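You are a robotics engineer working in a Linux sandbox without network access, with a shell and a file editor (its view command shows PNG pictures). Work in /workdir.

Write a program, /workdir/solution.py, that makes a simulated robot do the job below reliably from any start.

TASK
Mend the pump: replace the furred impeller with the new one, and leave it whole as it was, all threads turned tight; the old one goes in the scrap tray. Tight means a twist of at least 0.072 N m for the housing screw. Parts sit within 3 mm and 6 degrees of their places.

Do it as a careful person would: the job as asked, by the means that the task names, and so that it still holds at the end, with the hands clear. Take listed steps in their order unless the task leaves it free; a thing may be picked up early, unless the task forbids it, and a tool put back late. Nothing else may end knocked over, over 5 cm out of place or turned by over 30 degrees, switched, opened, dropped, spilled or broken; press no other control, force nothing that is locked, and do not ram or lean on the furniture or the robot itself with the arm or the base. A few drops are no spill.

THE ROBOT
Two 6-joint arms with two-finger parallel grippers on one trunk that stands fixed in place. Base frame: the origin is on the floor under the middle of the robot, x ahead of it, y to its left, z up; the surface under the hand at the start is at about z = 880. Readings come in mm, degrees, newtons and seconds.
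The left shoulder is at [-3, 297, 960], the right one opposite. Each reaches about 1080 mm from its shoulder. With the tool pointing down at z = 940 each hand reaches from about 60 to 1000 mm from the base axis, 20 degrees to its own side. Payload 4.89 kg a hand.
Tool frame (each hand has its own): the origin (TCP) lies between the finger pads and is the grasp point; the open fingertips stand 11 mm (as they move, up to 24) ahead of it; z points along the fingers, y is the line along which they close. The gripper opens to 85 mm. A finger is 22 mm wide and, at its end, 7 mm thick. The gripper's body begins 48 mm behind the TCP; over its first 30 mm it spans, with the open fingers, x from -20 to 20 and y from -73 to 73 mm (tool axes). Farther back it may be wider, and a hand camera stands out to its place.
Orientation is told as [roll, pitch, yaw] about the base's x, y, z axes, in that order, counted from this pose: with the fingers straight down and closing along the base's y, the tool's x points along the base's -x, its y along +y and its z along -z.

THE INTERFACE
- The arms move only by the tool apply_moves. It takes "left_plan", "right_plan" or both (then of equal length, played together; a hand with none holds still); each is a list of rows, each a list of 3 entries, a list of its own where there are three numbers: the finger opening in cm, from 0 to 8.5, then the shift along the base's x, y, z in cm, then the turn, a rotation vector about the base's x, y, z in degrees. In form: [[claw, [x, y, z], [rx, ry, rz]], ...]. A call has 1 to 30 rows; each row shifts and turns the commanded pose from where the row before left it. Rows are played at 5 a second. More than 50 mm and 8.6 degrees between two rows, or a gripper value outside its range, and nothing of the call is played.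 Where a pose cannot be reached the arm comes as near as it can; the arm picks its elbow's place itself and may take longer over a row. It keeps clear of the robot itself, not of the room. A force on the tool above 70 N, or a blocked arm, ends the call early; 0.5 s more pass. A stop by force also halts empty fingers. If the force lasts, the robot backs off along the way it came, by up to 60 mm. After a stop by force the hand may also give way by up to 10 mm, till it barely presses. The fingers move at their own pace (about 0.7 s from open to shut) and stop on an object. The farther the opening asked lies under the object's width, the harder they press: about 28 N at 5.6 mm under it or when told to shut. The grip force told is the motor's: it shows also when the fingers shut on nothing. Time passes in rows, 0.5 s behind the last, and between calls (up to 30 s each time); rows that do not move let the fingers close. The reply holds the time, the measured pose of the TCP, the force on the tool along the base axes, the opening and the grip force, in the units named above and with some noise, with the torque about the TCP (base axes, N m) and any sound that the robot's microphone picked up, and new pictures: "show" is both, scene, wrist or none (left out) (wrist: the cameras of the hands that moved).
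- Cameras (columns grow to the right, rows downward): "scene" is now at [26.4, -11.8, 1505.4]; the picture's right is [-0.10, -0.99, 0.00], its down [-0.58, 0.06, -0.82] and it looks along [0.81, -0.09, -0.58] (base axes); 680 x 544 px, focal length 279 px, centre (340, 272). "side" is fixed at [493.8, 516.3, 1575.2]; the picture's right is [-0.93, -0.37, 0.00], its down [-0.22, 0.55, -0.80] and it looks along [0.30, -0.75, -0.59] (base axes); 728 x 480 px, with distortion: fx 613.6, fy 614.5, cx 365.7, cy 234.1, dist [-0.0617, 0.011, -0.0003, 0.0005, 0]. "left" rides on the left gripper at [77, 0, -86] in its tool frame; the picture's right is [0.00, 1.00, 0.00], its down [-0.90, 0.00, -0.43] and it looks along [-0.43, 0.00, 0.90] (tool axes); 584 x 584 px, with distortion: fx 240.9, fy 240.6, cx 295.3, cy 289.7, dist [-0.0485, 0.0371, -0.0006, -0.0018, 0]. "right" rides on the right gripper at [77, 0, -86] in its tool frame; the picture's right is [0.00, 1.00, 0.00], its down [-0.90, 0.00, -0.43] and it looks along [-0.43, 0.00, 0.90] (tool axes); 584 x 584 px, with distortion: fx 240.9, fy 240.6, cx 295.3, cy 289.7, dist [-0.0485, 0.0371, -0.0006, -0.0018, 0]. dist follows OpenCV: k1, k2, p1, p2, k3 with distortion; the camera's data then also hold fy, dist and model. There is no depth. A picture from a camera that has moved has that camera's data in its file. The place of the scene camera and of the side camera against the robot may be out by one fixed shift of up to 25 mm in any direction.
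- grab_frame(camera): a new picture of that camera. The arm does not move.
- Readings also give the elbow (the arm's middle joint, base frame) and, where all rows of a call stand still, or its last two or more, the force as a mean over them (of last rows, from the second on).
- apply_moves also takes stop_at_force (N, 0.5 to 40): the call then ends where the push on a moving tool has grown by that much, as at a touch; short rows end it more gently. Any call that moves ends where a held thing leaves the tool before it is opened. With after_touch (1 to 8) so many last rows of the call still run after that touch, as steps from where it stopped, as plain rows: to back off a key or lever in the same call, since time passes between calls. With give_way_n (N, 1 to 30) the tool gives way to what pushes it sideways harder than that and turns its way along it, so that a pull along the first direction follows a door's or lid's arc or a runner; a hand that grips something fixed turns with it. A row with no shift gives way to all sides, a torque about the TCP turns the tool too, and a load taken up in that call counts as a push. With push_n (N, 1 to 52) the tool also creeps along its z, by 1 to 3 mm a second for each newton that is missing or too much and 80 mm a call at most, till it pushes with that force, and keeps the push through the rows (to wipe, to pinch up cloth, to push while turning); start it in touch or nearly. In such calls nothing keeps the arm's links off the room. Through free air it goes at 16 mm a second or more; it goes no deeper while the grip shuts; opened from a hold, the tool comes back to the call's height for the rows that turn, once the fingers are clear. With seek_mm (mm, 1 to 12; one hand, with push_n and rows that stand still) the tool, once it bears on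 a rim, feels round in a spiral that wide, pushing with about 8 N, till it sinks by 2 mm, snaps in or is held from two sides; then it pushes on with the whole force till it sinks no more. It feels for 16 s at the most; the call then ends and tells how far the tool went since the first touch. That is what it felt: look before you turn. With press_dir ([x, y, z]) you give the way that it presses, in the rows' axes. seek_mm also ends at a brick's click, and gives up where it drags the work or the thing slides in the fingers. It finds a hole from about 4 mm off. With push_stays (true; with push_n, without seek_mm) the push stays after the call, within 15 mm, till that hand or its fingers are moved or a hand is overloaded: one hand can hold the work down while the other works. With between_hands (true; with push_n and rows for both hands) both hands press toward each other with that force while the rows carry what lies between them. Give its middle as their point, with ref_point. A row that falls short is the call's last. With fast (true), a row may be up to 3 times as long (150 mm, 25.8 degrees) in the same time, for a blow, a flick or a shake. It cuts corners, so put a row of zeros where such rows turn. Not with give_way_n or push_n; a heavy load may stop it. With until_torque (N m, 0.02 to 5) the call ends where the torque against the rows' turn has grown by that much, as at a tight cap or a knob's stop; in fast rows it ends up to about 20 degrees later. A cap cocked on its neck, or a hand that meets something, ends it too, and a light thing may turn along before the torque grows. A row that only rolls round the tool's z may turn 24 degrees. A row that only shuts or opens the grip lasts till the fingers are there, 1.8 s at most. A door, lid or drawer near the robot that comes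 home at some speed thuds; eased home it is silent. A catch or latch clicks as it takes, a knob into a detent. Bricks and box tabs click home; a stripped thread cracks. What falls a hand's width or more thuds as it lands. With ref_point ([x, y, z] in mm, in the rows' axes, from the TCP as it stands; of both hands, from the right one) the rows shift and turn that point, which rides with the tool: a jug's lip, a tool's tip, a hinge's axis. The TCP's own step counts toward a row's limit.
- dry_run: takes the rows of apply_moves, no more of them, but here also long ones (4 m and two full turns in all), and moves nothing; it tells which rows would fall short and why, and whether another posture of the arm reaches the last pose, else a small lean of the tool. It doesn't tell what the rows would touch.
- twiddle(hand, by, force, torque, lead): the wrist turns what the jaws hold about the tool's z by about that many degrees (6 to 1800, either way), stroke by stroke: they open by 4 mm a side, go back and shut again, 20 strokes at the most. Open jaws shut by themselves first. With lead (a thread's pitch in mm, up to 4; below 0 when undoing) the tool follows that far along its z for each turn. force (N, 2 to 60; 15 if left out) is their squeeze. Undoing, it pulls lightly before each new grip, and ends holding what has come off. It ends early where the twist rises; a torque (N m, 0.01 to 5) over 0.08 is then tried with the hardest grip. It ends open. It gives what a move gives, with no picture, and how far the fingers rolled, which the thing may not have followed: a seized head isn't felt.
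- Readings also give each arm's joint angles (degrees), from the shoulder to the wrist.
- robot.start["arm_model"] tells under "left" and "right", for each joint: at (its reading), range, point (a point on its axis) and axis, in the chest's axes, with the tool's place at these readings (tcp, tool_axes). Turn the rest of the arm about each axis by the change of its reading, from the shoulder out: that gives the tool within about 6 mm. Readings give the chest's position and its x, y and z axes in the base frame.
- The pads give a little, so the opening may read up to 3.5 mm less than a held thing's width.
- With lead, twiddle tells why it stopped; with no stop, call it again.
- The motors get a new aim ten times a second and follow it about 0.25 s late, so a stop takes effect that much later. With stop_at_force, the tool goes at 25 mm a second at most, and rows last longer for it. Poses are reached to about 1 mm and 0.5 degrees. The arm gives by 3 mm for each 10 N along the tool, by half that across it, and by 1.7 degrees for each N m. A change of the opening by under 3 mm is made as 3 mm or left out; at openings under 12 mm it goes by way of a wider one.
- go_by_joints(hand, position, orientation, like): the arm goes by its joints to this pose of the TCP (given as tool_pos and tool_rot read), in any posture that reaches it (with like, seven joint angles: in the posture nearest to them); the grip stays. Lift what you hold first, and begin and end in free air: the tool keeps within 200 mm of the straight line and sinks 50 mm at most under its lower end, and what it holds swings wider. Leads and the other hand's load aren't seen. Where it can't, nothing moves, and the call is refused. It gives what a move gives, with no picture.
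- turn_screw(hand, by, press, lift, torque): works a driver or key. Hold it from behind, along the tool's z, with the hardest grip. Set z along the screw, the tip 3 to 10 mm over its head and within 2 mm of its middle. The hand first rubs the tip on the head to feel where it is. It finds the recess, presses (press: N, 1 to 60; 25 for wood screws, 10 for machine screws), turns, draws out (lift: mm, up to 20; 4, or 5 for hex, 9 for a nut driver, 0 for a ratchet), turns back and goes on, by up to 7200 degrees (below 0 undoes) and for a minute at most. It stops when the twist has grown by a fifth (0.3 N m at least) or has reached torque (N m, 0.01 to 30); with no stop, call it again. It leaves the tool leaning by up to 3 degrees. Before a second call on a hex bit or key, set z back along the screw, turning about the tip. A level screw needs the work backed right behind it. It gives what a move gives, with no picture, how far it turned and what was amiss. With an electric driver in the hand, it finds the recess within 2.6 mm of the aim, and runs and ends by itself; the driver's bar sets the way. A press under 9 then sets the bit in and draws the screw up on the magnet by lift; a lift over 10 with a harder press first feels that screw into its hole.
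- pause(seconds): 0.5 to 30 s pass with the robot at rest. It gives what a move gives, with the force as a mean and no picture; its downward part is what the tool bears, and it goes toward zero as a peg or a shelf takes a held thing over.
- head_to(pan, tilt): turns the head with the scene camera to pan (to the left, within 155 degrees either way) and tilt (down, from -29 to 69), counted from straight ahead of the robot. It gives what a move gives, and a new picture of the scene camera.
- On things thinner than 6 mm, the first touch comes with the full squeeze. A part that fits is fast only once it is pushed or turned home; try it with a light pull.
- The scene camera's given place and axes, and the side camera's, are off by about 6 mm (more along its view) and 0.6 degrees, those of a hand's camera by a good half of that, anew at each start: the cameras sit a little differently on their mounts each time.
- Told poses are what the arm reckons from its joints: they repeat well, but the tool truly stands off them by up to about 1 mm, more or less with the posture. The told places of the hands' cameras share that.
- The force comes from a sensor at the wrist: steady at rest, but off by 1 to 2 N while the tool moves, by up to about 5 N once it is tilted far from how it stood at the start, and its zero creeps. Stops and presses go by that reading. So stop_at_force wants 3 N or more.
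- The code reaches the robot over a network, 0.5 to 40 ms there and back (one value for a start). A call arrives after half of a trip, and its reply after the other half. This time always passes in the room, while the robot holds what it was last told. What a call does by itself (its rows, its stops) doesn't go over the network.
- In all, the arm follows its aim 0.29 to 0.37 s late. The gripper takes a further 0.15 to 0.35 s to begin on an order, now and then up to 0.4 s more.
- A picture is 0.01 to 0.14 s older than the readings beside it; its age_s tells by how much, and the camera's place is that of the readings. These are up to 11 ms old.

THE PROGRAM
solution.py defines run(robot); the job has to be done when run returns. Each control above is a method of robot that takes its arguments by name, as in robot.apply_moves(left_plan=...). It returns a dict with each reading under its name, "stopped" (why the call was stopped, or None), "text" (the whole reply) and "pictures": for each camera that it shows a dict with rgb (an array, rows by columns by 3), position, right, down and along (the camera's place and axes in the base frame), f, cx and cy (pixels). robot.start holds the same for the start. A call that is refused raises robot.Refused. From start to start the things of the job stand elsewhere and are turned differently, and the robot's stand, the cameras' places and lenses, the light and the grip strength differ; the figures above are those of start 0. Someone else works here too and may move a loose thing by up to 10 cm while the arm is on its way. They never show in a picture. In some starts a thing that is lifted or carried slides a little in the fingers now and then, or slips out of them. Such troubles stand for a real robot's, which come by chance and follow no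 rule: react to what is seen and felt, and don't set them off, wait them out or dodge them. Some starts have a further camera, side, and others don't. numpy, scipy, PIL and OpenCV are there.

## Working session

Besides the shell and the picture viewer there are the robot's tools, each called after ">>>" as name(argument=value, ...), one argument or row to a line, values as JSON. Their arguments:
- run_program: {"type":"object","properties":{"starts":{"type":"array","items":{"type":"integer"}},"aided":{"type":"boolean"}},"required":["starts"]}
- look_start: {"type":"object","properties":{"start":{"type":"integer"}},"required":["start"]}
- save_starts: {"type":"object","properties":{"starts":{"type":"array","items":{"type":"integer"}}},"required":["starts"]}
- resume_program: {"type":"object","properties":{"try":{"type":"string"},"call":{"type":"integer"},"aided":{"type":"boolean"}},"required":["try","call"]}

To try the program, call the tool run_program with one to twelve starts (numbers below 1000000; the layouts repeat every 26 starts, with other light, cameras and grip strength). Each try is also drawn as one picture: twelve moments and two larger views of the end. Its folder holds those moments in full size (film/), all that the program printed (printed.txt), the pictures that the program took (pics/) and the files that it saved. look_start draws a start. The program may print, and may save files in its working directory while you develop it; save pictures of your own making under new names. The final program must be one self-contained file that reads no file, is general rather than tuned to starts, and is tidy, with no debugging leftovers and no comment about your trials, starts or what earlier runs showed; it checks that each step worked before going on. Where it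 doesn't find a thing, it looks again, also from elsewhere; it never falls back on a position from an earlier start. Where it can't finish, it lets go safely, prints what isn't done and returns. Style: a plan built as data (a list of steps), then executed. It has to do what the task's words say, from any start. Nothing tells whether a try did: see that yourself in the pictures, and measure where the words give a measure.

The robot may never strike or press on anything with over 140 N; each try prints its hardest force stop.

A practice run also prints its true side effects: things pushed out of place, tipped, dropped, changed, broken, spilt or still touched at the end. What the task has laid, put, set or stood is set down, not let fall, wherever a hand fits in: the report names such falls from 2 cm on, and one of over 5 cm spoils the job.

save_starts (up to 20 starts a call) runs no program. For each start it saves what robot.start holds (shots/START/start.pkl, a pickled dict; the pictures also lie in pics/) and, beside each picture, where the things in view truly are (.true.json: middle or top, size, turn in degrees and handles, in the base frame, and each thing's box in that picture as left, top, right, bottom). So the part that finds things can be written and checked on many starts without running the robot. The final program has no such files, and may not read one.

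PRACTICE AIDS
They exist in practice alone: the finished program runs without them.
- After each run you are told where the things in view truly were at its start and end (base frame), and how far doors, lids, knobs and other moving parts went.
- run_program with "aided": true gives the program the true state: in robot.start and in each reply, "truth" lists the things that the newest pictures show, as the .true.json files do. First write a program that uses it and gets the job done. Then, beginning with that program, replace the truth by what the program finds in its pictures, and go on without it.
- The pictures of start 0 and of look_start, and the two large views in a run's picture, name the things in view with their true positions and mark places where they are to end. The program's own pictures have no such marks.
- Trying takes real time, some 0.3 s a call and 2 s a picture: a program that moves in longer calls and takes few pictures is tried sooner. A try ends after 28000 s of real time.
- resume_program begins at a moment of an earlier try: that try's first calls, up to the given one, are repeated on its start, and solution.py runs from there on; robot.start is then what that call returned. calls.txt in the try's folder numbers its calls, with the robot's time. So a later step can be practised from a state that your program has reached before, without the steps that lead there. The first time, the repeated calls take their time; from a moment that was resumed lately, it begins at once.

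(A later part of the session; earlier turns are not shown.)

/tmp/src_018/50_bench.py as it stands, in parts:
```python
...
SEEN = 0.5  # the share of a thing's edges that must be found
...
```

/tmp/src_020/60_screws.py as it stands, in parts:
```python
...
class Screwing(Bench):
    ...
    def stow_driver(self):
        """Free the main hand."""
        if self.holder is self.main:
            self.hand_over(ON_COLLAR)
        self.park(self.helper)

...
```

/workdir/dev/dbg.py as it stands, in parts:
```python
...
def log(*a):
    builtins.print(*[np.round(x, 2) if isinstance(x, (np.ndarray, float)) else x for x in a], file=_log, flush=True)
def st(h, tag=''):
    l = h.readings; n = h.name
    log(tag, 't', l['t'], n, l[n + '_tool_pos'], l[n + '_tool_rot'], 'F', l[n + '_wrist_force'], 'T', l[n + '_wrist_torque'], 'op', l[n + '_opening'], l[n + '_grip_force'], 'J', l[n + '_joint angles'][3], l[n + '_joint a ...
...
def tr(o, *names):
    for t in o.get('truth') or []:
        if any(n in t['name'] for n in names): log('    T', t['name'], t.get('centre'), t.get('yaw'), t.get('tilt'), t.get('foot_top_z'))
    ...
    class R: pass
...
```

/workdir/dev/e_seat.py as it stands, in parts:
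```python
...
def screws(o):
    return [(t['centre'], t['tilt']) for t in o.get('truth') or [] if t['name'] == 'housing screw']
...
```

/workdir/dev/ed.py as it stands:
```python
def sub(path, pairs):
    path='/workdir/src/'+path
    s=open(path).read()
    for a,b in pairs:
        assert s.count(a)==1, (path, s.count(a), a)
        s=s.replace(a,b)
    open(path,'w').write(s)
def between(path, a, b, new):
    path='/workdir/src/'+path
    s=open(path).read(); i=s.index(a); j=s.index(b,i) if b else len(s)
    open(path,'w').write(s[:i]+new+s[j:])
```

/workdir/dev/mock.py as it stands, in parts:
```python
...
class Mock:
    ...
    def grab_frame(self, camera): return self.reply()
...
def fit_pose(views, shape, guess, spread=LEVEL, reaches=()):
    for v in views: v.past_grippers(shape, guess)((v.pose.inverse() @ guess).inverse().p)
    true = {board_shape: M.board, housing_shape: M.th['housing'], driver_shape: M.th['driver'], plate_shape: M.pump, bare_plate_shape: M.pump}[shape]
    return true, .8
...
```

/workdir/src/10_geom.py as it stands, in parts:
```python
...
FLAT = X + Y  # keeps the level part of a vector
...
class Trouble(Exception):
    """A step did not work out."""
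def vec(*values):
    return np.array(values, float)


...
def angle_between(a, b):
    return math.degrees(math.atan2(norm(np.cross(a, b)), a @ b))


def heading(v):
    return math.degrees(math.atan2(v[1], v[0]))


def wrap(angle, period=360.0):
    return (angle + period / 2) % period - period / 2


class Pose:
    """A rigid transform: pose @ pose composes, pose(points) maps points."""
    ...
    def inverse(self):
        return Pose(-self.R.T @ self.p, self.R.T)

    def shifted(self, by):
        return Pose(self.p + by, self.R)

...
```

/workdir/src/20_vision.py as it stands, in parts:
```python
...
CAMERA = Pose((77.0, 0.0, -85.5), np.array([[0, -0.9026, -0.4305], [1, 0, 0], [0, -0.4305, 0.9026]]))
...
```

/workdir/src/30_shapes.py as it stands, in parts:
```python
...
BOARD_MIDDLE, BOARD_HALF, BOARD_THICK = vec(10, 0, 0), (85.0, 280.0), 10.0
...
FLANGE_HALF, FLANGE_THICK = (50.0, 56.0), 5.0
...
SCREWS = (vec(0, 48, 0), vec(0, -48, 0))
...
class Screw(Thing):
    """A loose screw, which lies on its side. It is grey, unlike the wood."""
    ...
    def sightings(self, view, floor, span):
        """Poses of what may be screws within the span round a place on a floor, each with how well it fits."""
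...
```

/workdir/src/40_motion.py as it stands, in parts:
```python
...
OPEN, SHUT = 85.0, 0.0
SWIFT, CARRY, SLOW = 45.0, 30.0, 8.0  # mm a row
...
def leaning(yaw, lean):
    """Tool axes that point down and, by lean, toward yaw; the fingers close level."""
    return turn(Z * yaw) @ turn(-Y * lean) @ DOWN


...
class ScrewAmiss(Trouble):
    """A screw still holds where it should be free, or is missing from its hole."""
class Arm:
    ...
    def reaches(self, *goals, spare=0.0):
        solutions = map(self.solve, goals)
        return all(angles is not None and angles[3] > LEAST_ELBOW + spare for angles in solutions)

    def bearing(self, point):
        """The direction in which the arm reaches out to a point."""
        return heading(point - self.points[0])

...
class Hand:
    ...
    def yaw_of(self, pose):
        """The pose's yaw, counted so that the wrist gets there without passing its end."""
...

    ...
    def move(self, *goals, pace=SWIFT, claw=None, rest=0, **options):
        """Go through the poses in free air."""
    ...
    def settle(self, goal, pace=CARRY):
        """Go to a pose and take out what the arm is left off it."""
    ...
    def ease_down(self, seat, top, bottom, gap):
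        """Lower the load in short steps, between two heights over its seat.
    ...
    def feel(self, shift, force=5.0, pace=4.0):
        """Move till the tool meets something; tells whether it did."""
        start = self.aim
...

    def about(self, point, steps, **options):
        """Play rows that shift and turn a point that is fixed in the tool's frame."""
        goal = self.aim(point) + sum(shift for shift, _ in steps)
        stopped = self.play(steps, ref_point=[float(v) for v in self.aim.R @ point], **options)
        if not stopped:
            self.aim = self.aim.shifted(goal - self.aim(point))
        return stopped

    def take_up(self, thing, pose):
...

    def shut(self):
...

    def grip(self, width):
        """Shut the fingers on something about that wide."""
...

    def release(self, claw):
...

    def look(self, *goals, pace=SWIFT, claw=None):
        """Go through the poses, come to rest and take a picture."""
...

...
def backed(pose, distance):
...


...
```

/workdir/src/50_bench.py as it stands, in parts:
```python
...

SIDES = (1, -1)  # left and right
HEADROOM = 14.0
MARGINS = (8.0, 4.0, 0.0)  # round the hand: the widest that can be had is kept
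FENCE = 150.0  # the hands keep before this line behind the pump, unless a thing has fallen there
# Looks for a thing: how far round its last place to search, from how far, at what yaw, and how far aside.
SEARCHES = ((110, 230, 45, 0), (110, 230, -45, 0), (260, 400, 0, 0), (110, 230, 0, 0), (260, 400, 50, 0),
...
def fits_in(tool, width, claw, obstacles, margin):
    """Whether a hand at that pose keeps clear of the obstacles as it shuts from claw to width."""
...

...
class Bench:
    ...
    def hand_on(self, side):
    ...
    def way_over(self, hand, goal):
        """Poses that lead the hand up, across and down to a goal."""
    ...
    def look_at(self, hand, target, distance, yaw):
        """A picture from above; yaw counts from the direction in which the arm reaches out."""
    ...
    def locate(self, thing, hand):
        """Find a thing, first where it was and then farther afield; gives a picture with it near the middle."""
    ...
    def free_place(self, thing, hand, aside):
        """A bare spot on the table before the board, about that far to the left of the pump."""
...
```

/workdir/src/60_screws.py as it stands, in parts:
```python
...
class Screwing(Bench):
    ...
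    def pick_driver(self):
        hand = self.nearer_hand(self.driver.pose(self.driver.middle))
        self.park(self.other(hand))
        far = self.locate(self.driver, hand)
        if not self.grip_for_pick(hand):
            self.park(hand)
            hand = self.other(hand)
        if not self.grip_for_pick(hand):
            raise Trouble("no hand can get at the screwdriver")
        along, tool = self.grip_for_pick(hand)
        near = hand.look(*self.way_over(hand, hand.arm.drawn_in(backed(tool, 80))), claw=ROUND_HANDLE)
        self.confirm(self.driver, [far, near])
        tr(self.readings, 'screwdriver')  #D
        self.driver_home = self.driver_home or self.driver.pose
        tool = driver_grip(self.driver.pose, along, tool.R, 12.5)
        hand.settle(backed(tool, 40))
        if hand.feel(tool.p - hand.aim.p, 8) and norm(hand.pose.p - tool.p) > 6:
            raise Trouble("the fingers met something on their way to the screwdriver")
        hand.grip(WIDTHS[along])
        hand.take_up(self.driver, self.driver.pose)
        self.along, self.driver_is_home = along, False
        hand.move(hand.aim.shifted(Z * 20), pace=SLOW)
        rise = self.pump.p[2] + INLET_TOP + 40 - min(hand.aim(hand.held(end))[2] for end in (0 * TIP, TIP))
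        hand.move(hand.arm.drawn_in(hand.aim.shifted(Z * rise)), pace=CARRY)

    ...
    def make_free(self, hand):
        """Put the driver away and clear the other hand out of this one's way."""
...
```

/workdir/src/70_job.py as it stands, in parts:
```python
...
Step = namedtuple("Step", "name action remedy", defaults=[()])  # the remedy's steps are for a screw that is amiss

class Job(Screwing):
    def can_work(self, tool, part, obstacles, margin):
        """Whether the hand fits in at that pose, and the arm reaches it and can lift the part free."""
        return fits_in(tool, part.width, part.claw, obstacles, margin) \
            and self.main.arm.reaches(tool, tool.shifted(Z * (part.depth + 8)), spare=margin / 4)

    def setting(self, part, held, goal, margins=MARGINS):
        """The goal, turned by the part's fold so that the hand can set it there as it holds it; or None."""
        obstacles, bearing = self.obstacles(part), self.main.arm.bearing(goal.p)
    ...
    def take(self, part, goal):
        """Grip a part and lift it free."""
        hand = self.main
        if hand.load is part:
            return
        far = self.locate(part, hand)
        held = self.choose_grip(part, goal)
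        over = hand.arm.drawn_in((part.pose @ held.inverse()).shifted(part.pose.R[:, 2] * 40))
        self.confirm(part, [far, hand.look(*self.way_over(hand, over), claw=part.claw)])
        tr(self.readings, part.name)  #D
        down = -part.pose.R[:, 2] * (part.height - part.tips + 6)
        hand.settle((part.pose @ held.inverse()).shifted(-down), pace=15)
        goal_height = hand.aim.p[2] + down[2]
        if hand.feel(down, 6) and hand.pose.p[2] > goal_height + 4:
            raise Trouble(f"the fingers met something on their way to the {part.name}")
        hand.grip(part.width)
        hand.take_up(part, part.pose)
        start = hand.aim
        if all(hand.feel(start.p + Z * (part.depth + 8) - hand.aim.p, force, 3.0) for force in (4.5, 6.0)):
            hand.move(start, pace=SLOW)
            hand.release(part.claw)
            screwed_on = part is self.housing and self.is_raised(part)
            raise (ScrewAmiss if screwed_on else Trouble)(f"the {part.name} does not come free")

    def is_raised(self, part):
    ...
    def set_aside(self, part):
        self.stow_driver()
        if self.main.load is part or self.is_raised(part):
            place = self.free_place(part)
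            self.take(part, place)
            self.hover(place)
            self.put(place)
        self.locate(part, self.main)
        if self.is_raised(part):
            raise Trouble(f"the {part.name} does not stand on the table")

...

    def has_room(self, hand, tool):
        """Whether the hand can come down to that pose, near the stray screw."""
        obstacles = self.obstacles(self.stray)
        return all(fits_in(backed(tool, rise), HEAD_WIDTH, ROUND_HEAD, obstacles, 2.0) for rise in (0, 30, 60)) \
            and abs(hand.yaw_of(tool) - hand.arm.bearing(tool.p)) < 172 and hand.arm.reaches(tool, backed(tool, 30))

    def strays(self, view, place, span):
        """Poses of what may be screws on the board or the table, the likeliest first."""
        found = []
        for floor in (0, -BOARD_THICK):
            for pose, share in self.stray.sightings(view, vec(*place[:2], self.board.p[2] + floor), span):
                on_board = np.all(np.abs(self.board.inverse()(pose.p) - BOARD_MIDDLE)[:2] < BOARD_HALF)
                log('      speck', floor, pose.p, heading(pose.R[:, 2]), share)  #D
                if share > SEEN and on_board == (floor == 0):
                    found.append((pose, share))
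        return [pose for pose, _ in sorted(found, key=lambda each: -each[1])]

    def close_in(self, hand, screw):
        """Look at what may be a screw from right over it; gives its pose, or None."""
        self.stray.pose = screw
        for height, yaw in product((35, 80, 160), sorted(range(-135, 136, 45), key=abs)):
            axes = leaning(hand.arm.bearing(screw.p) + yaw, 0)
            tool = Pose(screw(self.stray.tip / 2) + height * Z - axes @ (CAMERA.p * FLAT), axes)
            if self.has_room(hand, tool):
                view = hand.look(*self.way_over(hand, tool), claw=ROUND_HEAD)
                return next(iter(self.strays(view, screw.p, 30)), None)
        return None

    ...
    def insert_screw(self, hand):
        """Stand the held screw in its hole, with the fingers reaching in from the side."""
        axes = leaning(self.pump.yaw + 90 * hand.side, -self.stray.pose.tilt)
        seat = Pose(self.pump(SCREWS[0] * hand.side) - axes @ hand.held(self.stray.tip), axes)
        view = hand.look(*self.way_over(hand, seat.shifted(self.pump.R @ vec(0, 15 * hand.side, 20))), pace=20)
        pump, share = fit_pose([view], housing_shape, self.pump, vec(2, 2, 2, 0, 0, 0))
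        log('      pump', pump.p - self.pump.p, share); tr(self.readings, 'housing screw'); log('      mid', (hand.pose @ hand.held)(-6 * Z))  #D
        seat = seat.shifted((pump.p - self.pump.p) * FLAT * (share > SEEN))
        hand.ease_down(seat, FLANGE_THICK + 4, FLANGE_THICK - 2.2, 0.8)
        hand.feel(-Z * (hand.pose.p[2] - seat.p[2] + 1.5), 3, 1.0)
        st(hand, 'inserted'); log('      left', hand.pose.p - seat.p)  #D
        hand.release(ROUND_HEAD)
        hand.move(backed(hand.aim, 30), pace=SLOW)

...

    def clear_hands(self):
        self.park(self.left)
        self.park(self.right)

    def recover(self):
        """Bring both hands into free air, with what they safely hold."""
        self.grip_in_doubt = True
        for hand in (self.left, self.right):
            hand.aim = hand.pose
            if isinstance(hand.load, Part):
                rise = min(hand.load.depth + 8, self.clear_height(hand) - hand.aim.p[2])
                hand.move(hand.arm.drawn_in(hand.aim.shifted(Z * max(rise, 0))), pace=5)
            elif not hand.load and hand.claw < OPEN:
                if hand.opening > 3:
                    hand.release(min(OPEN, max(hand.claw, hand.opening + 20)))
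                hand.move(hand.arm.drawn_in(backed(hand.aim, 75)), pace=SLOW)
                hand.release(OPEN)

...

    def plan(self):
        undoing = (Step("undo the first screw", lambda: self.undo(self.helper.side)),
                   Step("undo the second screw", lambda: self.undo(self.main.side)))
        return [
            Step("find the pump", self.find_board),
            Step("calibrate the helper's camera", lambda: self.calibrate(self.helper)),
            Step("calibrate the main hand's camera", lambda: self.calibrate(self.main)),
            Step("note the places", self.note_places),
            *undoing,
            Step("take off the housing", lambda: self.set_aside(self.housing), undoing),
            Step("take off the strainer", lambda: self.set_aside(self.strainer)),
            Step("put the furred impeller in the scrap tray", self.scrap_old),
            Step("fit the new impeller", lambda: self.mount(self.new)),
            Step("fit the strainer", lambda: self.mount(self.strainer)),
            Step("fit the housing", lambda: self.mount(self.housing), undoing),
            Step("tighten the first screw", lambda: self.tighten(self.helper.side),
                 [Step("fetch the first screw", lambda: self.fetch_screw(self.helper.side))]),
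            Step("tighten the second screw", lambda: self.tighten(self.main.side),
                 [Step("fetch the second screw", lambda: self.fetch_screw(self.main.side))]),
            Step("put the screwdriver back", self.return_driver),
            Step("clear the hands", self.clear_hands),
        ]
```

```bash
cd /workdir && cat src/20_vision.py; cat dev/mock.py | head -150
```

```text
# ---------------------------------------------------------------------------
# Pictures, and fitting the edges of known shapes to them
# ---------------------------------------------------------------------------


CAMERA = Pose((77.0, 0.0, -85.5), np.array([[0, -0.9026, -0.4305], [1, 0, 0], [0, -0.4305, 0.9026]]))


class View:
    """One picture with its lens and the pose of its camera."""

    def __init__(self, picture, tcp=None, mount=np.zeros(6), grippers=()):
        self.rgb = picture["rgb"]
        self.grippers = grippers  # the pose and the opening of each
        self.smooth = cv2.GaussianBlur(self.rgb.astype(np.float32), (0, 0), 0.6)
        axes = np.array([picture["right"], picture["down"], picture["along"]], float).T
        self.told = Pose(picture["position"], Rotation.from_matrix(axes).as_matrix())
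        if tcp is not None:  # a hand's camera: tie it to the reading that the hand moves by
            self.told.p = tcp - self.told.R @ (CAMERA.R.T @ -CAMERA.p)
        self.pose = self.told.nudged(mount)
        self.focal = vec(picture["f"], picture.get("fy", picture["f"]))
        self.centre = vec(picture["cx"], picture["cy"]) - PIXEL_OFFSET
        self.dist = np.array(picture.get("dist", np.zeros(5)), float)

    def lens(self, q):
        """Pixels of points in the camera's frame; far outside for those out of sight."""
        xy = np.clip(q[..., :2] / np.maximum(q[..., 2:], 1.0), -1.6, 1.6)
        x, y = xy[..., 0], xy[..., 1]
        k1, k2, p1, p2, k3 = self.dist
        r = x * x + y * y
        bent = np.stack([x * k + 2 * p1 * x * y + p2 * (r + 2 * x * x),
                         y * k + p1 * (r + 2 * y * y) + 2 * p2 * x * y], -1)
        return np.where(q[..., 2:] > 1.0, bent * self.focal + self.centre, -1000.0)

    def pixels(self, points):
        return self.lens(self.pose.inverse()(points))

    def ray(self, pixel):
        matrix = np.array([[self.focal[0], 0, self.centre[0]], [0, self.focal[1], self.centre[1]], [0, 0, 1]])
        x, y = cv2.undistortPointsIter(np.array(pixel, float).reshape(1, 1, 2), matrix, self.dist,
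                                       None, None, (3, 30, 1e-9)).ravel()
        return unit(self.pose.R @ vec(x, y, 1))

    def inside(self, pixels, margin=2.0):
        limit = vec(*self.rgb.shape[1::-1]) - 1 - margin
        return np.all((pixels > margin) & (pixels < limit), axis=-1)

    def colours(self, pixels):
        """Colours at a two-dimensional array of pixels."""
        if not pixels.size:
            return np.zeros(pixels.shape[:2] + (3,))
        return cv2.remap(self.smooth, pixels.astype(np.float32), None, cv2.INTER_CUBIC,
                         borderMode=cv2.BORDER_REPLICATE)

    def colours_of(self, points):
        return np.maximum(self.colours(self.pixels(points[None]))[0], 1)

    def flat(self, xs, ys, z):  #D
        pixels = self.pixels(np.stack(np.broadcast_arrays(xs[:, None], ys[None, :], z), -1))  #D
        return self.colours(pixels), self.inside(pixels)  #D

    def past_grippers(self, shape, pose):
        """The shape of a thing at that pose, without the edges that a gripper hides."""
        def visible(eye):
            samples = whole = shape(eye)
            for tool, opening in self.grippers:
                in_tool = tool.inverse() @ pose
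                samples = unhidden(samples, eye, lambda points: in_gripper(in_tool(points), opening))
            return samples if len(samples) > len(whole) / 4 else whole
        return visible


# An edge sample is a row of 12: point, tangent, outward direction, and the mix
# of colours in which the inner side is the brighter one (zeros: unknown).
ANY = vec(0, 0, 0)
LIGHT = vec(0.2, 0.3, 0.5)
WARM = vec(0.5, 0.2, -1.2)
RED = vec(0.8, -0.9, 0.0)
BLUE = vec(-0.8, 0.0, 1.0)


def edge(points, tangents, outward, mix):
    return np.hstack(np.broadcast_arrays(points, tangents, outward, mix))


def line(a, b, outward, mix=ANY, gap=3.0):
    a, b = np.array(a, float), np.array(b, float)
    count = max(2, int(norm(b - a) / gap))
    share = (np.arange(count)[:, None] + 0.5) / count
    return edge(a + share * (b - a), unit(b - a), np.array(outward, float), mix)


def circle(centre, radius, mix=ANY, count=48, axes=(X, Y)):
    angles = np.linspace(0, 2 * np.pi, count, endpoint=False)[:, None]
    out = np.cos(angles) * axes[0] + np.sin(angles) * axes[1]
    along = np.cos(angles) * axes[1] - np.sin(angles) * axes[0]
    return edge(np.array(centre, float) + radius * out, along, out, mix)


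def arc(eye, z, radius, outward, mix):
    """The part of a ring round the z axis that faces the eye."""
    ring = circle(z * Z, radius, mix, 54)
    ring = ring[np.sum(unit((eye - ring[:, :3]) * FLAT) * ring[:, 6:9], axis=1) > 0.55]
    ring[:, 6:9] = outward
    return ring


def rectangle(half_x, half_y, z, mix=ANY, gap=3.0, corner=2.0):
    a, b = half_x - corner, half_y - corner
    return np.vstack([line((s * half_x, -b, z), (s * half_x, b, z), s * X, mix, gap) for s in (-1, 1)]
                     + [line((-a, s * half_y, z), (a, s * half_y, z), s * Y, mix, gap) for s in (-1, 1)])


def spokes(count, inner, outer, half_width, z, mix):
    """Both long edges of spokes round the z axis, of which one lies along y."""
    rows = []
    for angle in np.arange(count) * 360 / count:
        across, along, _ = turn(Z * angle).T
        rows += [line(z * Z + inner * along + s * half_width * across, z * Z + outer * along + s * half_width * across,
                      s * across, mix) for s in (-1, 1)]
    return np.vstack(rows)


def flanks(eye, profile, mix=ANY, gap=3.0):
    """Both outlines of a body round the z axis; profile lists (z, radius)."""
    toward = unit(eye * FLAT)
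    across = np.cross(Z, toward)
    rows = []
    for (z0, r0), (z1, r1) in zip(profile, profile[1:]):
        slope = (r1 - r0) / (z1 - z0)
        facing = (r0 + slope * (eye[2] - z0)) / norm(eye[:2])
        if abs(facing) < 0.95:
            for side in (-1, 1):
                out = facing * toward + side * math.sqrt(1 - facing ** 2) * across
                rows.append(line(out * r0 + z0 * Z, out * r1 + z1 * Z, out, mix, gap))
    return np.vstack(rows) if rows else np.zeros((0, 12))


def faces_eye(samples, eye):
    return np.sum((eye - samples[:, :3]) * samples[:, 6:9], axis=1) > 0


def within(profile, points):
    """Which points lie inside a body round the z axis."""
    heights, radii = np.array(profile, float).T
    return np.hypot(points[..., 0], points[..., 1]) < np.interp(points[..., 2], heights, radii - 0.5, 0, 0)


def in_gripper(points, opening, margin=3.0):
    """Which points in a tool's frame lie in its gripper, or within the margin of it."""
    x, y, z = np.abs(points[..., 0]) - margin, np.abs(points[..., 1]), points[..., 2] - margin
    fingers = (y > opening / 2 - 1) & (y - margin < opening / 2 + 9 + 0.7 * np.maximum(-points[..., 2], 0)) & (z < 23)
    return np.where(z > -49, fingers & (x < np.where(z > -19, 11, 19)), (x < 37) & (y - margin < 57) & (z > -250))


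def unhidden(samples, eye, solid):
    """The samples that the eye sees; solid(points) tells which points lie inside something."""
    way = eye - samples[:, :3]
    length = np.linalg.norm(way, axis=1, keepdims=True)
    steps = np.hstack([np.minimum(np.geomspace(2, 60, 24), length - 30), np.maximum(length - np.arange(30, 160, 4), 2)])
    return samples[~solid(samples[:, None, :3] + steps[..., None] * unit(way)[:, None]).any(axis=1)]


def in_picture(view, seen, samples):
    """Pixels and outward normals of edge samples; seen maps them to the camera's frame."""
    pixels = view.lens(seen(samples[:, :3]))
    along = view.lens(seen(samples[:, :3] + 0.5 * samples[:, 3:6])) - pixels
    out = view.lens(seen(samples[:, :3] + 0.5 * samples[:, 6:9])) - pixels
    normals = along[:, ::-1] * vec(1, -1) / np.maximum(np.linalg.norm(along, axis=1, keepdims=True), 1e-9)
    return pixels, normals * np.sign(np.sum(normals * out, axis=1, keepdims=True))


def contrast(step, mix):
    """How well colour steps (inner minus outer; samples, places, 3) suit their edges."""
    return np.where(mix.any(axis=1)[:, None], np.einsum("nkc,nc->nk", step, mix),
                    np.sqrt(np.mean(step ** 2, axis=-1)))


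def find_edges(view, seen, samples, reach, floor=5.0):
    """For each sample the best edge within reach pixels: (its pixel, normal, found or not)."""
    pixels, normals = in_picture(view, seen, samples)
    offsets = np.arange(-reach - 1, reach + 1.01, 0.5)
    strip = pixels[:, None] + offsets[None, :, None] * normals[:, None]
    sideways = (normals[:, ::-1] * vec(0.8, -0.8))[:, None]
    profile = (view.colours(strip - sideways) + view.colours(strip) + view.colours(strip + sideways)) / 3
    score = contrast(profile[:, :-2] - profile[:, 2:], samples[:, 9:])
    before, here, after = score[:, :-2], score[:, 1:-1], score[:, 2:]
    offsets = offsets[2:-2]
    peaks = np.where((here >= before) & (here > after) & (here > floor),
                     np.sqrt(np.abs(here)) * np.exp(-0.5 * (offsets / reach) ** 2), 0)
    best = (np.arange(len(samples)), peaks.argmax(axis=1))
    bend = np.minimum(before[best] - 2 * here[best] + after[best], -1e-6)
    shift = offsets[best[1]] + np.clip(0.25 * (before[best] - after[best]) / bend, -0.5, 0.5)
    found = (peaks[best] > 0) & view.inside(pixels, reach + 2)
    return pixels + shift[:, None] * normals, normals, found


def fit(terms, spread, reaches=(5, 4, 3, 2, 1.5)):
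    """Fit unknowns that start at zero and are expected within their spread.

    A term is (view, shape, seen): shape(eye) gives the edge samples of a thing in its own
    frame, and seen(unknowns) its pose in the camera's frame. Gives the unknowns and, for
    each term, the share of its samples that lie on an edge."""
    spread = np.array(spread, float)
    free = np.flatnonzero(spread > 0)
    x = np.zeros(len(spread))
    for reach in reaches:
        matches = []
        for view, shape, seen in terms:
            samples = shape(seen(x).inverse().p)
            goal, normals, found = find_edges(view, seen(x), samples, reach)
            matches.append((view, seen, samples[found, :3], goal[found], normals[found], len(samples)))

        def misses(x):
            return [np.sum((view.lens(seen(x)(points)) - goal) * normals, axis=1)
                    for view, seen, points, goal, normals, _ in matches]

        for _ in range(4):
            miss = np.concatenate(misses(x))
            slopes = np.array([(np.concatenate(misses(x + 0.01 * step)) - miss) / 0.01
                               for step in np.eye(len(x))[free]])
            weights = 1 / (1 + (miss / (0.25 * reach)) ** 2) ** 2
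            x[free] -= np.linalg.solve((slopes * weights) @ slopes.T + np.diag(spread[free] ** -2),
                                       (slopes * weights) @ miss + x[free] / spread[free] ** 2)
    return x, [np.sum(np.abs(miss) < 0.8) / max(1, match[-1]) for miss, match in zip(misses(x), matches)]


SEEN = 0.5  # the share of a thing's edges that must be found
LEVEL = vec(10, 10, 0, 0, 0, 10)  # spread of a thing that stands at a known height


def fit_pose(views, shape, guess, spread=LEVEL, reaches=(5, 4, 3, 2, 1.5)):
    """The pose of one thing near a guess, and the share of its edges found in the worst view."""
    terms = [(view, view.past_grippers(shape, guess),
              lambda x, start=view.pose.inverse() @ guess: start.nudged(x)) for view in views]
    x, shares = fit(terms, spread, reaches)
    return guess.nudged(x), float(min(shares))


def level_grid(span, gap):
    line_up = np.arange(-(span // gap), span // gap + 1) * gap
    return np.stack(np.broadcast_arrays(line_up[:, None], line_up[None, :], 0.0), -1)


def scan(view, shape, guess, turns, span, gap):
    """The poses that suit the picture best: the guess, turned in each way and shifted on a level grid."""
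    grid = level_grid(span, gap)
    shifts = grid.reshape(-1, 3)
    poses = [Pose(guess.p, matrix @ guess.R) for matrix in turns]
    scores = []
    for pose in poses:
        samples = shape(pose.inverse()(view.pose.p))
        samples = samples[np.linspace(0, len(samples) - 1, min(len(samples), 90)).astype(int)]
        inner, outer = (view.pixels(pose(samples[:, None, :3] + s * 0.6 * gap * samples[:, None, 6:9]) + shifts)
                        for s in (-1, 1))
        step = (view.colours(inner) - view.colours(outer)) * view.inside(inner)[..., None]
        scores.append(np.tanh(contrast(step, samples[:, 9:]) / 15).sum(axis=0) / max(1, len(samples)))
    best, which = np.max(scores, axis=0), np.argmax(scores, axis=0)
    square = best.reshape(len(grid), -1)
    peaks = np.flatnonzero(square == cv2.dilate(square, np.ones((5, 5))))
    return [poses[which[i]].shifted(shifts[i]) for i in peaks[np.argsort(-best[peaks])]]


def specks(view, place, span):
    """Small things that stand out from a plain level ground within the span round a place: the points of each."""
    points = place + level_grid(span, 0.7)
    pixels = view.pixels(points)
    picture = np.clip(60 * np.log(view.colours(pixels).clip(0) + 20) - 120, 0, 255).astype(np.uint8)
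    off = cv2.absdiff(picture, cv2.medianBlur(picture, 29)).max(axis=2).clip(0, 16).astype(np.float32)
    odd = (cv2.GaussianBlur(off, (0, 0), 1.1) > 8) | ~view.inside(pixels)
    _, labels, stats, _ = cv2.connectedComponentsWithStats(odd.astype(np.uint8))
    return [points[labels == label] for label, area in enumerate(stats[:, cv2.CC_STAT_AREA]) if 100 < area < 500]


def yaws(step, limit):
    return [turn(Z * angle) for angle in np.arange(-limit, limit, step)]


def tilted(turns, angle):
    """The turns, each also tilted by the angle to all sides."""
    tilts = [np.eye(3)] + [turn(matrix @ X * angle) for matrix in yaws(45, 180)]
    return [tilt @ matrix for tilt in tilts for matrix in turns]


"""Kinematic stand-in for the robot: checks logic and reach only."""
import sys, os, json, glob, pickle, builtins
os.makedirs('/tmp/mock', exist_ok=True); os.chdir('/tmp/mock')
for _f in sorted(glob.glob('/workdir/src/*.py')) + ['/workdir/dev/dbg.py']: exec(compile(open(_f).read(), _f, 'exec'))
def save(*a): pass
cv2.imwrite = lambda *a: None
def solid(profile): return np.vstack([circle(z * Z, np.interp(z, *np.array(profile).T), count=36)[:, :3] for z in np.r_[np.arange(0, profile[-1][0], 5), np.array(profile)[:, 0]]])
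HULL = dict(housing=np.vstack([solid(HOUSING), rectangle(50, 56, 5)[:, :3]] + [circle((x, 0, 35), 14, axes=(Y, Z), count=16)[:, :3] for x in (-68, -55, -42)]), strainer=solid(STRAINER), old=solid(IMPELLER), new=solid(IMPELLER),
            tray=rectangle(*TRAY_HALF, TRAY_TOP)[:, :3], driver=solid(DRIVER), motor=np.vstack([rectangle(50, 56, z)[:, :3] for z in (0, -15, -30)]),
            card=np.vstack([line((158 + z * .35, -140, z), (158 + z * .35, 300, z), X, gap=15)[:, :3] for z in range(0, 260, 15)]))
class Refused(Exception): pass
class Mock:
    Refused = Refused
    def __init__(self, s, events=()):
        d = pickle.load(open(f'/workdir/shots/{s}/start.pkl', 'rb')); self.start = d; self.t = 0; self.calls = 0; self.pics = 0
        T = {}
        for f in glob.glob(f'/workdir/shots/{s}/pics/*.true.json'):
            for t in json.load(open(f))['things']: T[t['name']] = t
        h = T['pump housing']['centre']; self.board = upright((h[0] + 9, h[1], 890))
        self.pump = self.board.shifted(Z * 66)
        c = T.get('cross screwdriver', dict(centre=self.board((60, -175, 15)), yaw=-90)); yaw = c['yaw']
        drv = Pose((0, 0, 0), turn(Z * (yaw + 90)) @ turn(X * 93.2)); drv.p = vec(*c['centre'][:2], 907) - drv.R[:, 2] * vec(102, 102, 0)
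        n = T.get('new impeller', dict(centre=self.board((-30, -140, 13)), tilt=0, foot_top_z=[890]))
        new = Pose((*n['centre'][:2], n['foot_top_z'][0]))
        if n['tilt'] > 5: R = turn(Y * -n['tilt']); new = Pose(vec(*n['centre']) - R @ Z * 13.5, R)
        tr_ = T.get('drainpump scrap') or T.get('scrap tray')
        tray = upright((*(tr_.get('top') or tr_['centre'])[:2], 890), tr_['yaw']) if tr_ else self.board @ upright((10, 180, 0), 90)
        self.th = dict(housing=self.pump, strainer=self.pump, old=self.pump, new=new, tray=tray, driver=drv)
        self.screw = [6.8, 6.8]; self.over = [0, 0]
        chest = Pose(d['chest position'], np.array(d['chest axes'], float).T)
        self.arm = {n: Arm(d['arm_model'][n], chest) for n in ('left', 'right')}
        self.cmd = {n: gripper(d, n)[0] for n in self.arm}; self.op = {n: 85. for n in self.arm}
        self.q = {n: self.arm[n].at for n in self.arm}; self.hold = {n: None for n in self.arm}
        self.events = list(events); self.F = 0; self.Tq = 0; self.push = 0
    def reply(self, stopped=None, show=()):
        self.calls += 1
        r = dict(t=round(self.t, 1), stopped=stopped, text='', pictures={})
        for n, c in self.cmd.items():
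            c = c.shifted(Z * self.push) if self.hold[n] else c
            r[n + '_tool_pos'] = list(np.round(c.p, 1)); r[n + '_tool_rot'] = list(Rotation.from_matrix(c.R @ DOWN.T).as_euler('xyz', degrees=True))
            r[n + '_opening'] = self.op[n]; r[n + '_wrist_force'] = [0, 0, self.push * 3]; r[n + '_wrist_torque'] = list(-c.R[:, 2] * self.Tq); r[n + '_grip_force'] = 0
            r[n + '_joint angles'] = list(np.round(self.q[n], 1))
            if n in show:
                self.pics += 1
                cam = c @ CAMERA
                r['pictures'][n] = dict(rgb=np.full((584, 584, 3), 120, np.uint8), position=cam.p, right=cam.R[:, 0], down=cam.R[:, 1], along=cam.R[:, 2], f=240, cx=292, cy=292)
        return r
    def head_to(self, pan, tilt):
        r = self.reply(); r['pictures']['scene'] = self.start['pictures']['scene']; return r
    def grab_frame(self, camera): return self.reply()
    def pause(self, seconds): self.t += seconds; return self.reply()
    def support(self, name, p):
        if name == 'driver': return 907
        if norm((p - self.pump.p)[:2]) < 30: return 956
        if norm((p - self.th['tray'].p)[:2]) < 30: return 894
        return 890 if p[0] > self.board.p[0] - 75 else 880
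    def clearance(self, n, tool):
        held = [h[0] for h in self.hold.values() if h]
        def warn(what):
            if (what, n) != self.last or self.t > self.last_t + 3: builtins.print('   CLOSE', n, what, round(self.t), np.round(tool.p - self.pump.p))
            self.last, self.last_t = (what, n), self.t
        pts = {k: self.th[k](HULL[k]) for k in self.th if k not in held}
        pts['motor'] = self.pump(HULL['motor']); pts['card'] = self.board(HULL['card'])
        for k, p in pts.items():
            local = tool.inverse()(p); local = local[(np.abs(local[:, :2]).max(axis=1) > 20) | (local[:, 2] < -30)] if k != 'motor' else local
            if k in ('old', 'strainer', 'new') and norm(self.th[k].p - self.th['housing'].p) < 20: continue
            if k == 'driver' and abs(tool.inverse()(self.th[k](Z * 60))[1]) < 4: continue
            if not fits_in(Pose(), self.op[n], self.op[n], local, 2.0): warn(k)
        if self.hold[n] and self.hold[n][0] == 'driver':
            d = tool @ self.hold[n][1]
            for k, p in pts.items():
                q = d.inverse()(p); r = np.interp(q[:, 2], *np.array(DRIVER).T, -99, -99)
                if (np.hypot(q[:, 0], q[:, 1]) < r + 4.5).any() and not (k in ('housing', 'motor') and min(norm((self.pump.inverse()(d(TIP)) - s)[:2]) for s in SCREWS) < 4): warn('driver-' + k)
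        o = 'left' if n == 'right' else 'right'
        mine = tool(np.vstack([rectangle(37, 57, z, gap=12)[:, :3] for z in range(-50, -250, -20)] + [CAMERA.p + 26 * v for v in np.vstack([np.eye(3), -np.eye(3)])]))
        if not fits_in(self.cmd[o], self.op[o], self.op[o], mine, 3.0): warn('other hand')
    last, last_t = None, 0
    def apply_moves(self, left_plan=None, right_plan=None, show=None, stop_at_force=None, until_torque=None, ref_point=None, push_n=None, seek_mm=None, press_dir=None):
        n, plan = ('left', left_plan) if left_plan else ('right', right_plan); assert 1 <= len(plan) <= 30
        json.dumps([plan, ref_point]); stopped = None
        ref = self.cmd[n].R.T @ np.array(ref_point) if ref_point else np.zeros(3)
        c = self.cmd[n]
        for claw, sh, by in plan:
            sh = np.array(sh) * 10; new = c.turned(turn(by), c(ref)).shifted(sh); roll = np.array(by) @ c.R[:, 2]
            pure = norm(np.array(by) - roll * c.R[:, 2]) < 0.3 and norm(sh) < .01
            if norm(new.p - c.p) > 50 or norm(by) > (24 if pure else 8.6): raise AssertionError(('row too long', sh, by))
            c = new
        for claw, sh, by in plan:
            sh = np.array(sh) * 10; c = self.cmd[n]; new = c.turned(turn(by), c(ref)).shifted(sh)
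            self.t += max(0.2, norm(sh) / 25 if stop_at_force else 0)
            q = self.arm[n].solve(new)
            if q is None: builtins.print('   UNREACHABLE', n, np.round(new.p), round(self.t)); stopped = 'fell short'; break
            if abs(q[6]) > 172 or abs(q[6] - self.q[n][6]) > 60: builtins.print('   WRIST', n, q[6], self.q[n][6], round(self.t))
            if q[3] < 9: builtins.print('   ELBOW', n, q[3], round(self.t))
            self.q[n] = q; self.cmd[n] = new; self.push = 0
            if not self.hold[n] and stop_at_force:
                b = new.inverse()(self.th['driver'].p)
                if norm(b[:2]) < 5 and b[2] < -49.3: self.cmd[n] = new = backed(new, -49.3 - b[2]); stopped = 'palm'
            for t in (0.5, 1.0): self.clearance(n, Pose(c.p + t * (new.p - c.p), turn(np.array(by) * t) @ c.R))
            if self.hold[n]:
                name, rel = self.hold[n]; pose = new @ rel
                if name == 'driver' and abs(pose.R[2, 2]) > .9:
                    for k, s in enumerate(SCREWS):
                        tip = self.pump.inverse()(pose(TIP)) - s
                        if norm(tip[:2]) < 2 and tip[2] < self.screw[k] + 1:
                            self.push = max(0, self.screw[k] - tip[2]); roll = np.array(by) @ new.R[:, 2]
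                            v = self.screw[k] - roll / 280 * .6
                            if v < 6.8: self.over[k] += roll
                            self.Tq = self.over[k] * .0065; self.screw[k] = min(12.0, max(6.8, v))
                            if stop_at_force or until_torque and self.Tq > until_torque: stopped = 'touch'
                    if not self.push: self.Tq = 0
                elif pose.p[2] < self.support(name, pose.p) - .01 and sh[2] < 0:
                    self.cmd[n] = new = new.shifted(Z * (self.support(name, pose.p) - pose.p[2])); stopped = 'touch'
                if name == 'housing' and sh[2] > 0 and min(self.screw) < 11.8 and pose.p[2] < 965: stopped = 'stuck'; self.cmd[n] = new = c
                self.th[name] = new @ rel
                if claw > 1: self.hold[n] = None
                if self.events and self.events[0][0] == name and self.th[name].p[2] > self.events[0][1]:
                    self.events.pop(0); self.hold[n] = None; p = self.th[name]; builtins.print('   (slips)', name)
                    self.th[name] = upright((*p.p[:2], self.support(name, p.p)), p.yaw) if name != 'driver' else Pose((650, p.p[1] + 50, 897), turn(Z * 20) @ turn(X * 93.2))
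            elif claw == 0:
                for name, w, z in (('housing', 32, (60, 90)), ('strainer', 16, (35, 52)), ('old', 16, (14, 29)), ('new', 16, (14, 29)), ('driver', 30, (10, 100))):
                    pts = self.th[name].inverse()(new(np.outer(np.arange(0, 22, 2), Z)))
                    if ((np.hypot(*pts.T[:2]) < 5) & (pts[:, 2] > z[0]) & (pts[:, 2] < z[1])).any():
                        self.hold[n] = (name, new.inverse() @ self.th[name]); self.op[n] = w; break
            if not self.hold[n]: self.op[n] = claw * 10
            if stopped: break
        self.t += .5
        return self.reply(stopped, (n,) if show else ())
KEY = {'housing': 'housing', 'strainer': 'strainer', 'furred impeller': 'old', 'new impeller': 'new', 'scrap tray': 'tray', 'screwdriver': 'driver'}
def fit_pose(views, shape, guess, spread=LEVEL, reaches=()):
    for v in views: v.past_grippers(shape, guess)((v.pose.inverse() @ guess).inverse().p)
    true = {board_shape: M.board, housing_shape: M.th['housing'], driver_shape: M.th['driver'], plate_shape: M.pump, bare_plate_shape: M.pump}[shape]
    return true, .8
def scan(view, shape, *a): return [M.board]
def fit(terms, spread, reaches=()):
    for v, shape, seen in terms: shape(seen(np.zeros(len(spread))).inverse().p)
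    return np.zeros(len(spread)), [.8] * len(terms)
def tfit(self, views, guess, spread):
    p = M.th[KEY[self.name]]
    return (p, .8) if norm(p.p - guess.p) < 8 and views[-1].inside(views[-1].pixels(p.p)) else (guess, .1)
def tdetect(self, view, place, span):
    p = M.th[KEY[self.name]]
    return (p, .8) if np.abs(p.p - place)[:2].max() < span and view.inside(view.pixels(p.p)) else (Pose(place), .1)
Thing.fit, Thing.detect, Driver.detect, Housing.detect = tfit, tdetect, tdetect, tdetect
def rough_mount(views): return np.zeros(6)
if __name__ == '__main__':
    events = eval(sys.argv[2]) if len(sys.argv) > 2 else ()
    for s in eval(sys.argv[1]):
        M = Mock(s, events); builtins.print('start', s); run(M)
        builtins.print('   t', round(M.t), 'calls', M.calls, 'pics', M.pics, M.screw, {k: np.round(v.p).tolist() for k, v in M.th.items()})
```

```bash
cd /workdir && cat > src/65_loose.py <<'EOF'
# ---------------------------------------------------------------------------
# The loose screws. The hand on each side grips the head with the edges of its pads.
# ---------------------------------------------------------------------------

HEAD_WIDTH, ROUND_HEAD, HEAD_IN_HAND = 9.0, 20.0, vec(-5.5, 0, 20.0)
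SCREW_ASIDE = 150.0  # how far to each side they are laid on the table
SCREW_SEARCH = ((0, 120), (-130, 60), (-130, -60), (0, -120), (70, 60), (-100, 220), (-100, -220))  # round the pump


class Sorting(Screwing):
    def way_beside(self, hand, goal):
        """Poses that lead the hand to a goal, low down if it keeps to its own side of the pump."""
        aside = min((pose.p - self.pump.p)[1] * hand.side for pose in (hand.aim, goal))
        return self.way_over(hand, goal, self.pump.p[2] + 44 if aside > 75 else None)

    def near_hole(self, hand, held):
        """Reach in from the side to near the hand's hole, and see where that is.
        Gives the pose at which a screw so held stands upright there, with its tip level with the motor's face."""
        axes = leaning(self.pump.yaw + 90 * hand.side, -angle_between(held.R[:, 2], -Z))
        seat = Pose(self.pump(SCREWS[0] * hand.side) - axes @ held(Screw.tip), axes)
        near = seat.shifted(self.pump.R @ vec(0, 15 * hand.side, 20))
        view = hand.look(*self.way_beside(hand, near), pace=20 if hand.load else SWIFT)
        pump, share = fit_pose([view], housing_shape, self.pump, vec(2, 2, 2, 0, 0, 0))
        log('      pump', pump.p - self.pump.p, share); tr(self.readings, 'housing screw'); log('      mid', (hand.pose @ held)(-6 * Z))  #D
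        return seat.shifted((pump.p - self.pump.p) * FLAT * (share > SEEN))

    def grip_in_hole(self, hand):
        """Grip the screw that stands in the hand's hole; tells whether there is one."""
        held = Pose(HEAD_IN_HAND, leaning(0, -Screw.tilt).T)
        hand.claw = ROUND_HEAD
        seat = self.near_hole(hand, held)
        hand.settle(seat.shifted(6 * Z), pace=SLOW)
        if hand.feel(-7 * Z, 3, 1.5) and hand.pose.p[2] > seat.p[2] + 1:
            raise Trouble("the fingers met something on their way to the screw")
        screw = self.screws[hand.side]
        screw.pose = hand.pose @ held
        if abs(hand.shut() - HEAD_WIDTH) < 2.5:
            hand.take_up(screw, screw.pose)
        return hand.load is screw

    def leave_hole(self, hand):
        hand.release(ROUND_HEAD)
        hand.move(backed(hand.aim, 30), pace=SLOW)

    def lay_screw(self, hand):
        """Lay the held screw on its place on the table."""
        screw, axes = hand.load, leaning(self.pump.yaw + 90 * hand.side, 0)
        down = Pose(screw.place + Z * HEAD_WIDTH / 2 - axes @ hand.held.p, axes)
        hand.move(*self.way_beside(hand, down.shifted(5 * Z)), pace=20, rest=2)
        if not hand.feel(-10 * Z, 3, 1.0):
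            raise Trouble("the screw has not met the table")
        st(hand, 'laid'); log('      left', hand.pose.p - down.p)  #D
        screw.pose = hand.pose @ hand.held
        hand.release(ROUND_HEAD)
        hand.move(backed(hand.aim, 30), pace=SLOW)
        tr(self.robot.grab_frame(camera='scene'), 'housing screw'); log('      mid', screw.pose(-6 * Z))  #D

    def take_out(self, side):
        """Draw an undone screw out and lay it on the table, lest it fall from the housing."""
        hand = self.hand_on(side)
        self.make_free(hand)
        self.screws[side].place = self.free_place(self.screws[side], hand, SCREW_ASIDE * side).p
        if not self.grip_in_hole(hand):
            return self.leave_hole(hand)
        if not hand.draw_up(20):
            self.leave_hole(hand)
            raise ScrewAmiss("the screw does not come out")
        st(hand, 'drawn')  #D
        hand.move(hand.aim.shifted(self.pump.R @ vec(0, 15 * side, 0)), pace=SLOW)
        self.lay_screw(hand)

    def has_room(self, hand, tool):
        """Whether the hand can come down to that pose, near its screw."""
        obstacles = self.obstacles(self.screws[hand.side])
        return all(fits_in(backed(tool, rise), HEAD_WIDTH, ROUND_HEAD, obstacles, 2.0) for rise in (0, 30, 60)) \
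            and abs(hand.yaw_of(tool) - hand.arm.bearing(tool.p)) < 172 and hand.arm.reaches(tool, backed(tool, 30))

    def screws_seen(self, view, place, span):
        """Poses of what may be screws on the board or the table, the likeliest first."""
        found = []
        for floor in (0, -BOARD_THICK):
            for pose, share in Screw.sightings(view, vec(*place[:2], self.board.p[2] + floor), span):
                on_board = np.all(np.abs(self.board.inverse()(pose.p) - BOARD_MIDDLE)[:2] < BOARD_HALF)
                log('      speck', floor, pose.p, heading(pose.R[:, 2]), share)  #D
                if share > SEEN and on_board == (floor == 0):
                    found.append((pose, share))
        return [pose for pose, _ in sorted(found, key=lambda each: -each[1])]

    def screw_guesses(self, hand):
        """Where the hand's screw may lie: where it was last, then wherever a search shows something like it."""
        last = self.screws[hand.side].pose
        yield last
        for place in [last.p] + [self.board(vec(x, y * hand.side, 0)) for x, y in SCREW_SEARCH]:
            yield from self.screws_seen(self.look_at(hand, place, 240, 0), place, 140)[:3]

    def close_in(self, hand, guess):
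        """Look at what may be a screw from right over it; gives its pose, or None."""
        self.screws[hand.side].pose, bearing = guess, hand.arm.bearing(guess.p)
        grip_yaw = wrap(heading(-guess.R[:, 2]) - bearing)
        for height, yaw in product((35, 80, 160), sorted(range(-135, 136, 45), key=lambda yaw: abs(yaw - grip_yaw))):
            axes = leaning(bearing + yaw, 0)
            tool = Pose(guess(Screw.middle) + height * Z - axes @ (CAMERA.p * FLAT), axes)
            if self.has_room(hand, tool):
                view = hand.look(*self.way_over(hand, tool), claw=ROUND_HEAD)
                return next(iter(self.screws_seen(view, guess.p, 30)), None)
        return None

    def pick_screw(self, hand):
        """Find a lying screw and pick it up; tells whether there is one."""
        screw = self.screws[hand.side]
        for screw.pose in filter(None, (self.close_in(hand, guess) for guess in self.screw_guesses(hand))):
            axes = leaning(heading(-screw.pose.R[:, 2]), 0)
            tool = Pose(screw.pose.p - axes @ HEAD_IN_HAND, axes)
            log('      room', self.has_room(hand, tool)); tr(self.readings, 'housing screw'); log('      mid', screw.pose(-6 * Z))  #D
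            if self.has_room(hand, tool):
                hand.move(*self.way_beside(hand, backed(tool, 30)))
                hand.settle(backed(tool, 10), pace=SLOW)
                hand.feel(tool.p - hand.aim.p, 4, 2.0)
                hand.grip(HEAD_WIDTH)
                hand.take_up(screw, screw.pose)
                hand.move(backed(hand.aim, 30), pace=SLOW)
                return True
        return False

    def put_in(self, side):
        """Stand a screw in its hole in the housing, unless it is there already."""
        hand = self.hand_on(side)
        self.make_free(hand)
        if self.pick_screw(hand):
            seat = self.near_hole(hand, hand.held)
            hand.ease_down(seat, FLANGE_THICK + 4, FLANGE_THICK - 2.2, 0.8)
            hand.feel(-Z * (hand.pose.p[2] - seat.p[2] + 1.5), 3, 1.0)
            st(hand, 'inserted'); log('      left', hand.pose.p - seat.p)  #D
        elif not self.grip_in_hole(hand):
            raise Trouble("the screw is not to be found")
        self.leave_hole(hand)
        tr(self.robot.grab_frame(camera='scene'), 'housing screw')  #D


EOF
python3 - <<'EOF'
import sys; sys.path.insert(0,'/workdir/dev')
from ed import *
between('70_job.py','    def has_room(self, hand, tool):','    def clear_hands(self):','')
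sub('70_job.py',[
('''SIDES = (1, -1)
HEAD_WIDTH, ROUND_HEAD, HEAD_IN_HAND = 9.0, 20.0, vec(-5.5, 0, 20.0)
STRAY_SEARCH = ((0, 120), (-130, 60), (-130, -60), (0, -120), (70, 60), (-100, 220), (-100, -220))  # round the pump

''',''),
('class Job(Screwing):','class Job(Sorting):'),
('''        start = hand.aim
        if all(hand.feel(start.p + Z * (part.depth + 8) - hand.aim.p, force, 3.0) for force in (4.5, 6.0)):
            hand.move(start, pace=SLOW)
            hand.release(part.claw)
            screwed_on = part is self.housing and self.is_raised(part)
            raise (ScrewAmiss if screwed_on else Trouble)(f"the {part.name} does not come free")
''','''        if not hand.draw_up(part.depth + 8):
            hand.release(part.claw)
            raise Trouble(f"the {part.name} does not come free")
'''),
('''        self.stow_driver()
        if self.main.load is part or self.is_raised(part):
            place = self.free_place(part)
''','''        self.make_free(self.main)
        if self.main.load is part or self.is_raised(part):
            place = self.free_place(part, self.main, part.aside)
'''),
('''        self.stow_driver()
        self.locate(self.tray''','''        self.make_free(self.main)
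        self.locate(self.tray'''),
('''        self.stow_driver()
        if part is self.new''','''        self.make_free(self.main)
        if part is self.new'''),
('place = self.free_place(part)\n            place = self.setting','place = self.free_place(part, hand, part.aside)\n            place = self.setting'),
('''            elif not hand.load and hand.claw < OPEN:''','''            elif isinstance(hand.load, Screw):
                if hand.aim.p[2] > self.pump.p[2] and hand.draw_up(20):
                    hand.move(backed(hand.aim, 15), pace=SLOW)
                    self.lay_screw(hand)
                hand.release(ROUND_HEAD)
            if not hand.load and hand.claw < OPEN:'''),
])
between('70_job.py','    def plan(self):',None,'''    def plan(self):
        def for_screws(name, action, remedies=((), ())):
            sides = {"first": self.helper.side, "second": self.main.side}
            return [Step(name.format(f"the {which} screw"), partial(action, which), remedy) for which in sides]

''')
sub('40_motion.py',[('''    def about(self, point''','''    def draw_up(self, height):
        """Lift what is gripped, without forcing it; tells whether it has come free."""
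        start = self.aim
        if all(self.feel(start.p + Z * height - self.aim.p, force, 3.0) for force in (4.5, 6.0)):
            self.move(start, pace=SLOW)
            return False
        return True

    def about(self, point''')])
EOF
grep -n "aside" /workdir/src_bak047/*.py | head; grep -n "def free_place" -A6 src_bak047/50_bench.py
```

```text
/workdir/src_bak047/40_motion.py:210:        Where it catches, try again a little aside, yielding to the push and the twist that were felt."""
/workdir/src_bak047/50_bench.py:8:# Looks for a thing: how far round its last place to search, from how far, at what yaw, and how far aside.
/workdir/src_bak047/50_bench.py:148:        for span, distance, yaw, aside in SEARCHES:
/workdir/src_bak047/50_bench.py:152:                    place = target = self.board(vec(-50, target[1] - self.board.p[1] + aside, -BOARD_THICK / 2))
/workdir/src_bak047/70_job.py:111:    def set_aside(self, part):
/workdir/src_bak047/70_job.py:294:            Step("take off the housing", lambda: self.set_aside(self.housing), undoing),
/workdir/src_bak047/70_job.py:295:            Step("take off the strainer", lambda: self.set_aside(self.strainer)),
182:    def free_place(self, part):
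183-        """A bare spot for a part on the table before the board."""
184-        hand, front = self.main, BOARD_MIDDLE[0] - BOARD_HALF[0]
185-        half = np.array(FLANGE_HALF if part is self.housing else (part.radius + 8,) * 2) + 5
186-        wanted = vec(front - half[0] - 10, 0 if part is self.housing else 130, -BOARD_THICK)
187-        grid = np.stack(np.broadcast_arrays(np.arange(front - 200, front, 2.0)[:, None],
188-                                            np.arange(-270, 270, 2.0)[None, :], -BOARD_THICK), -1)
```

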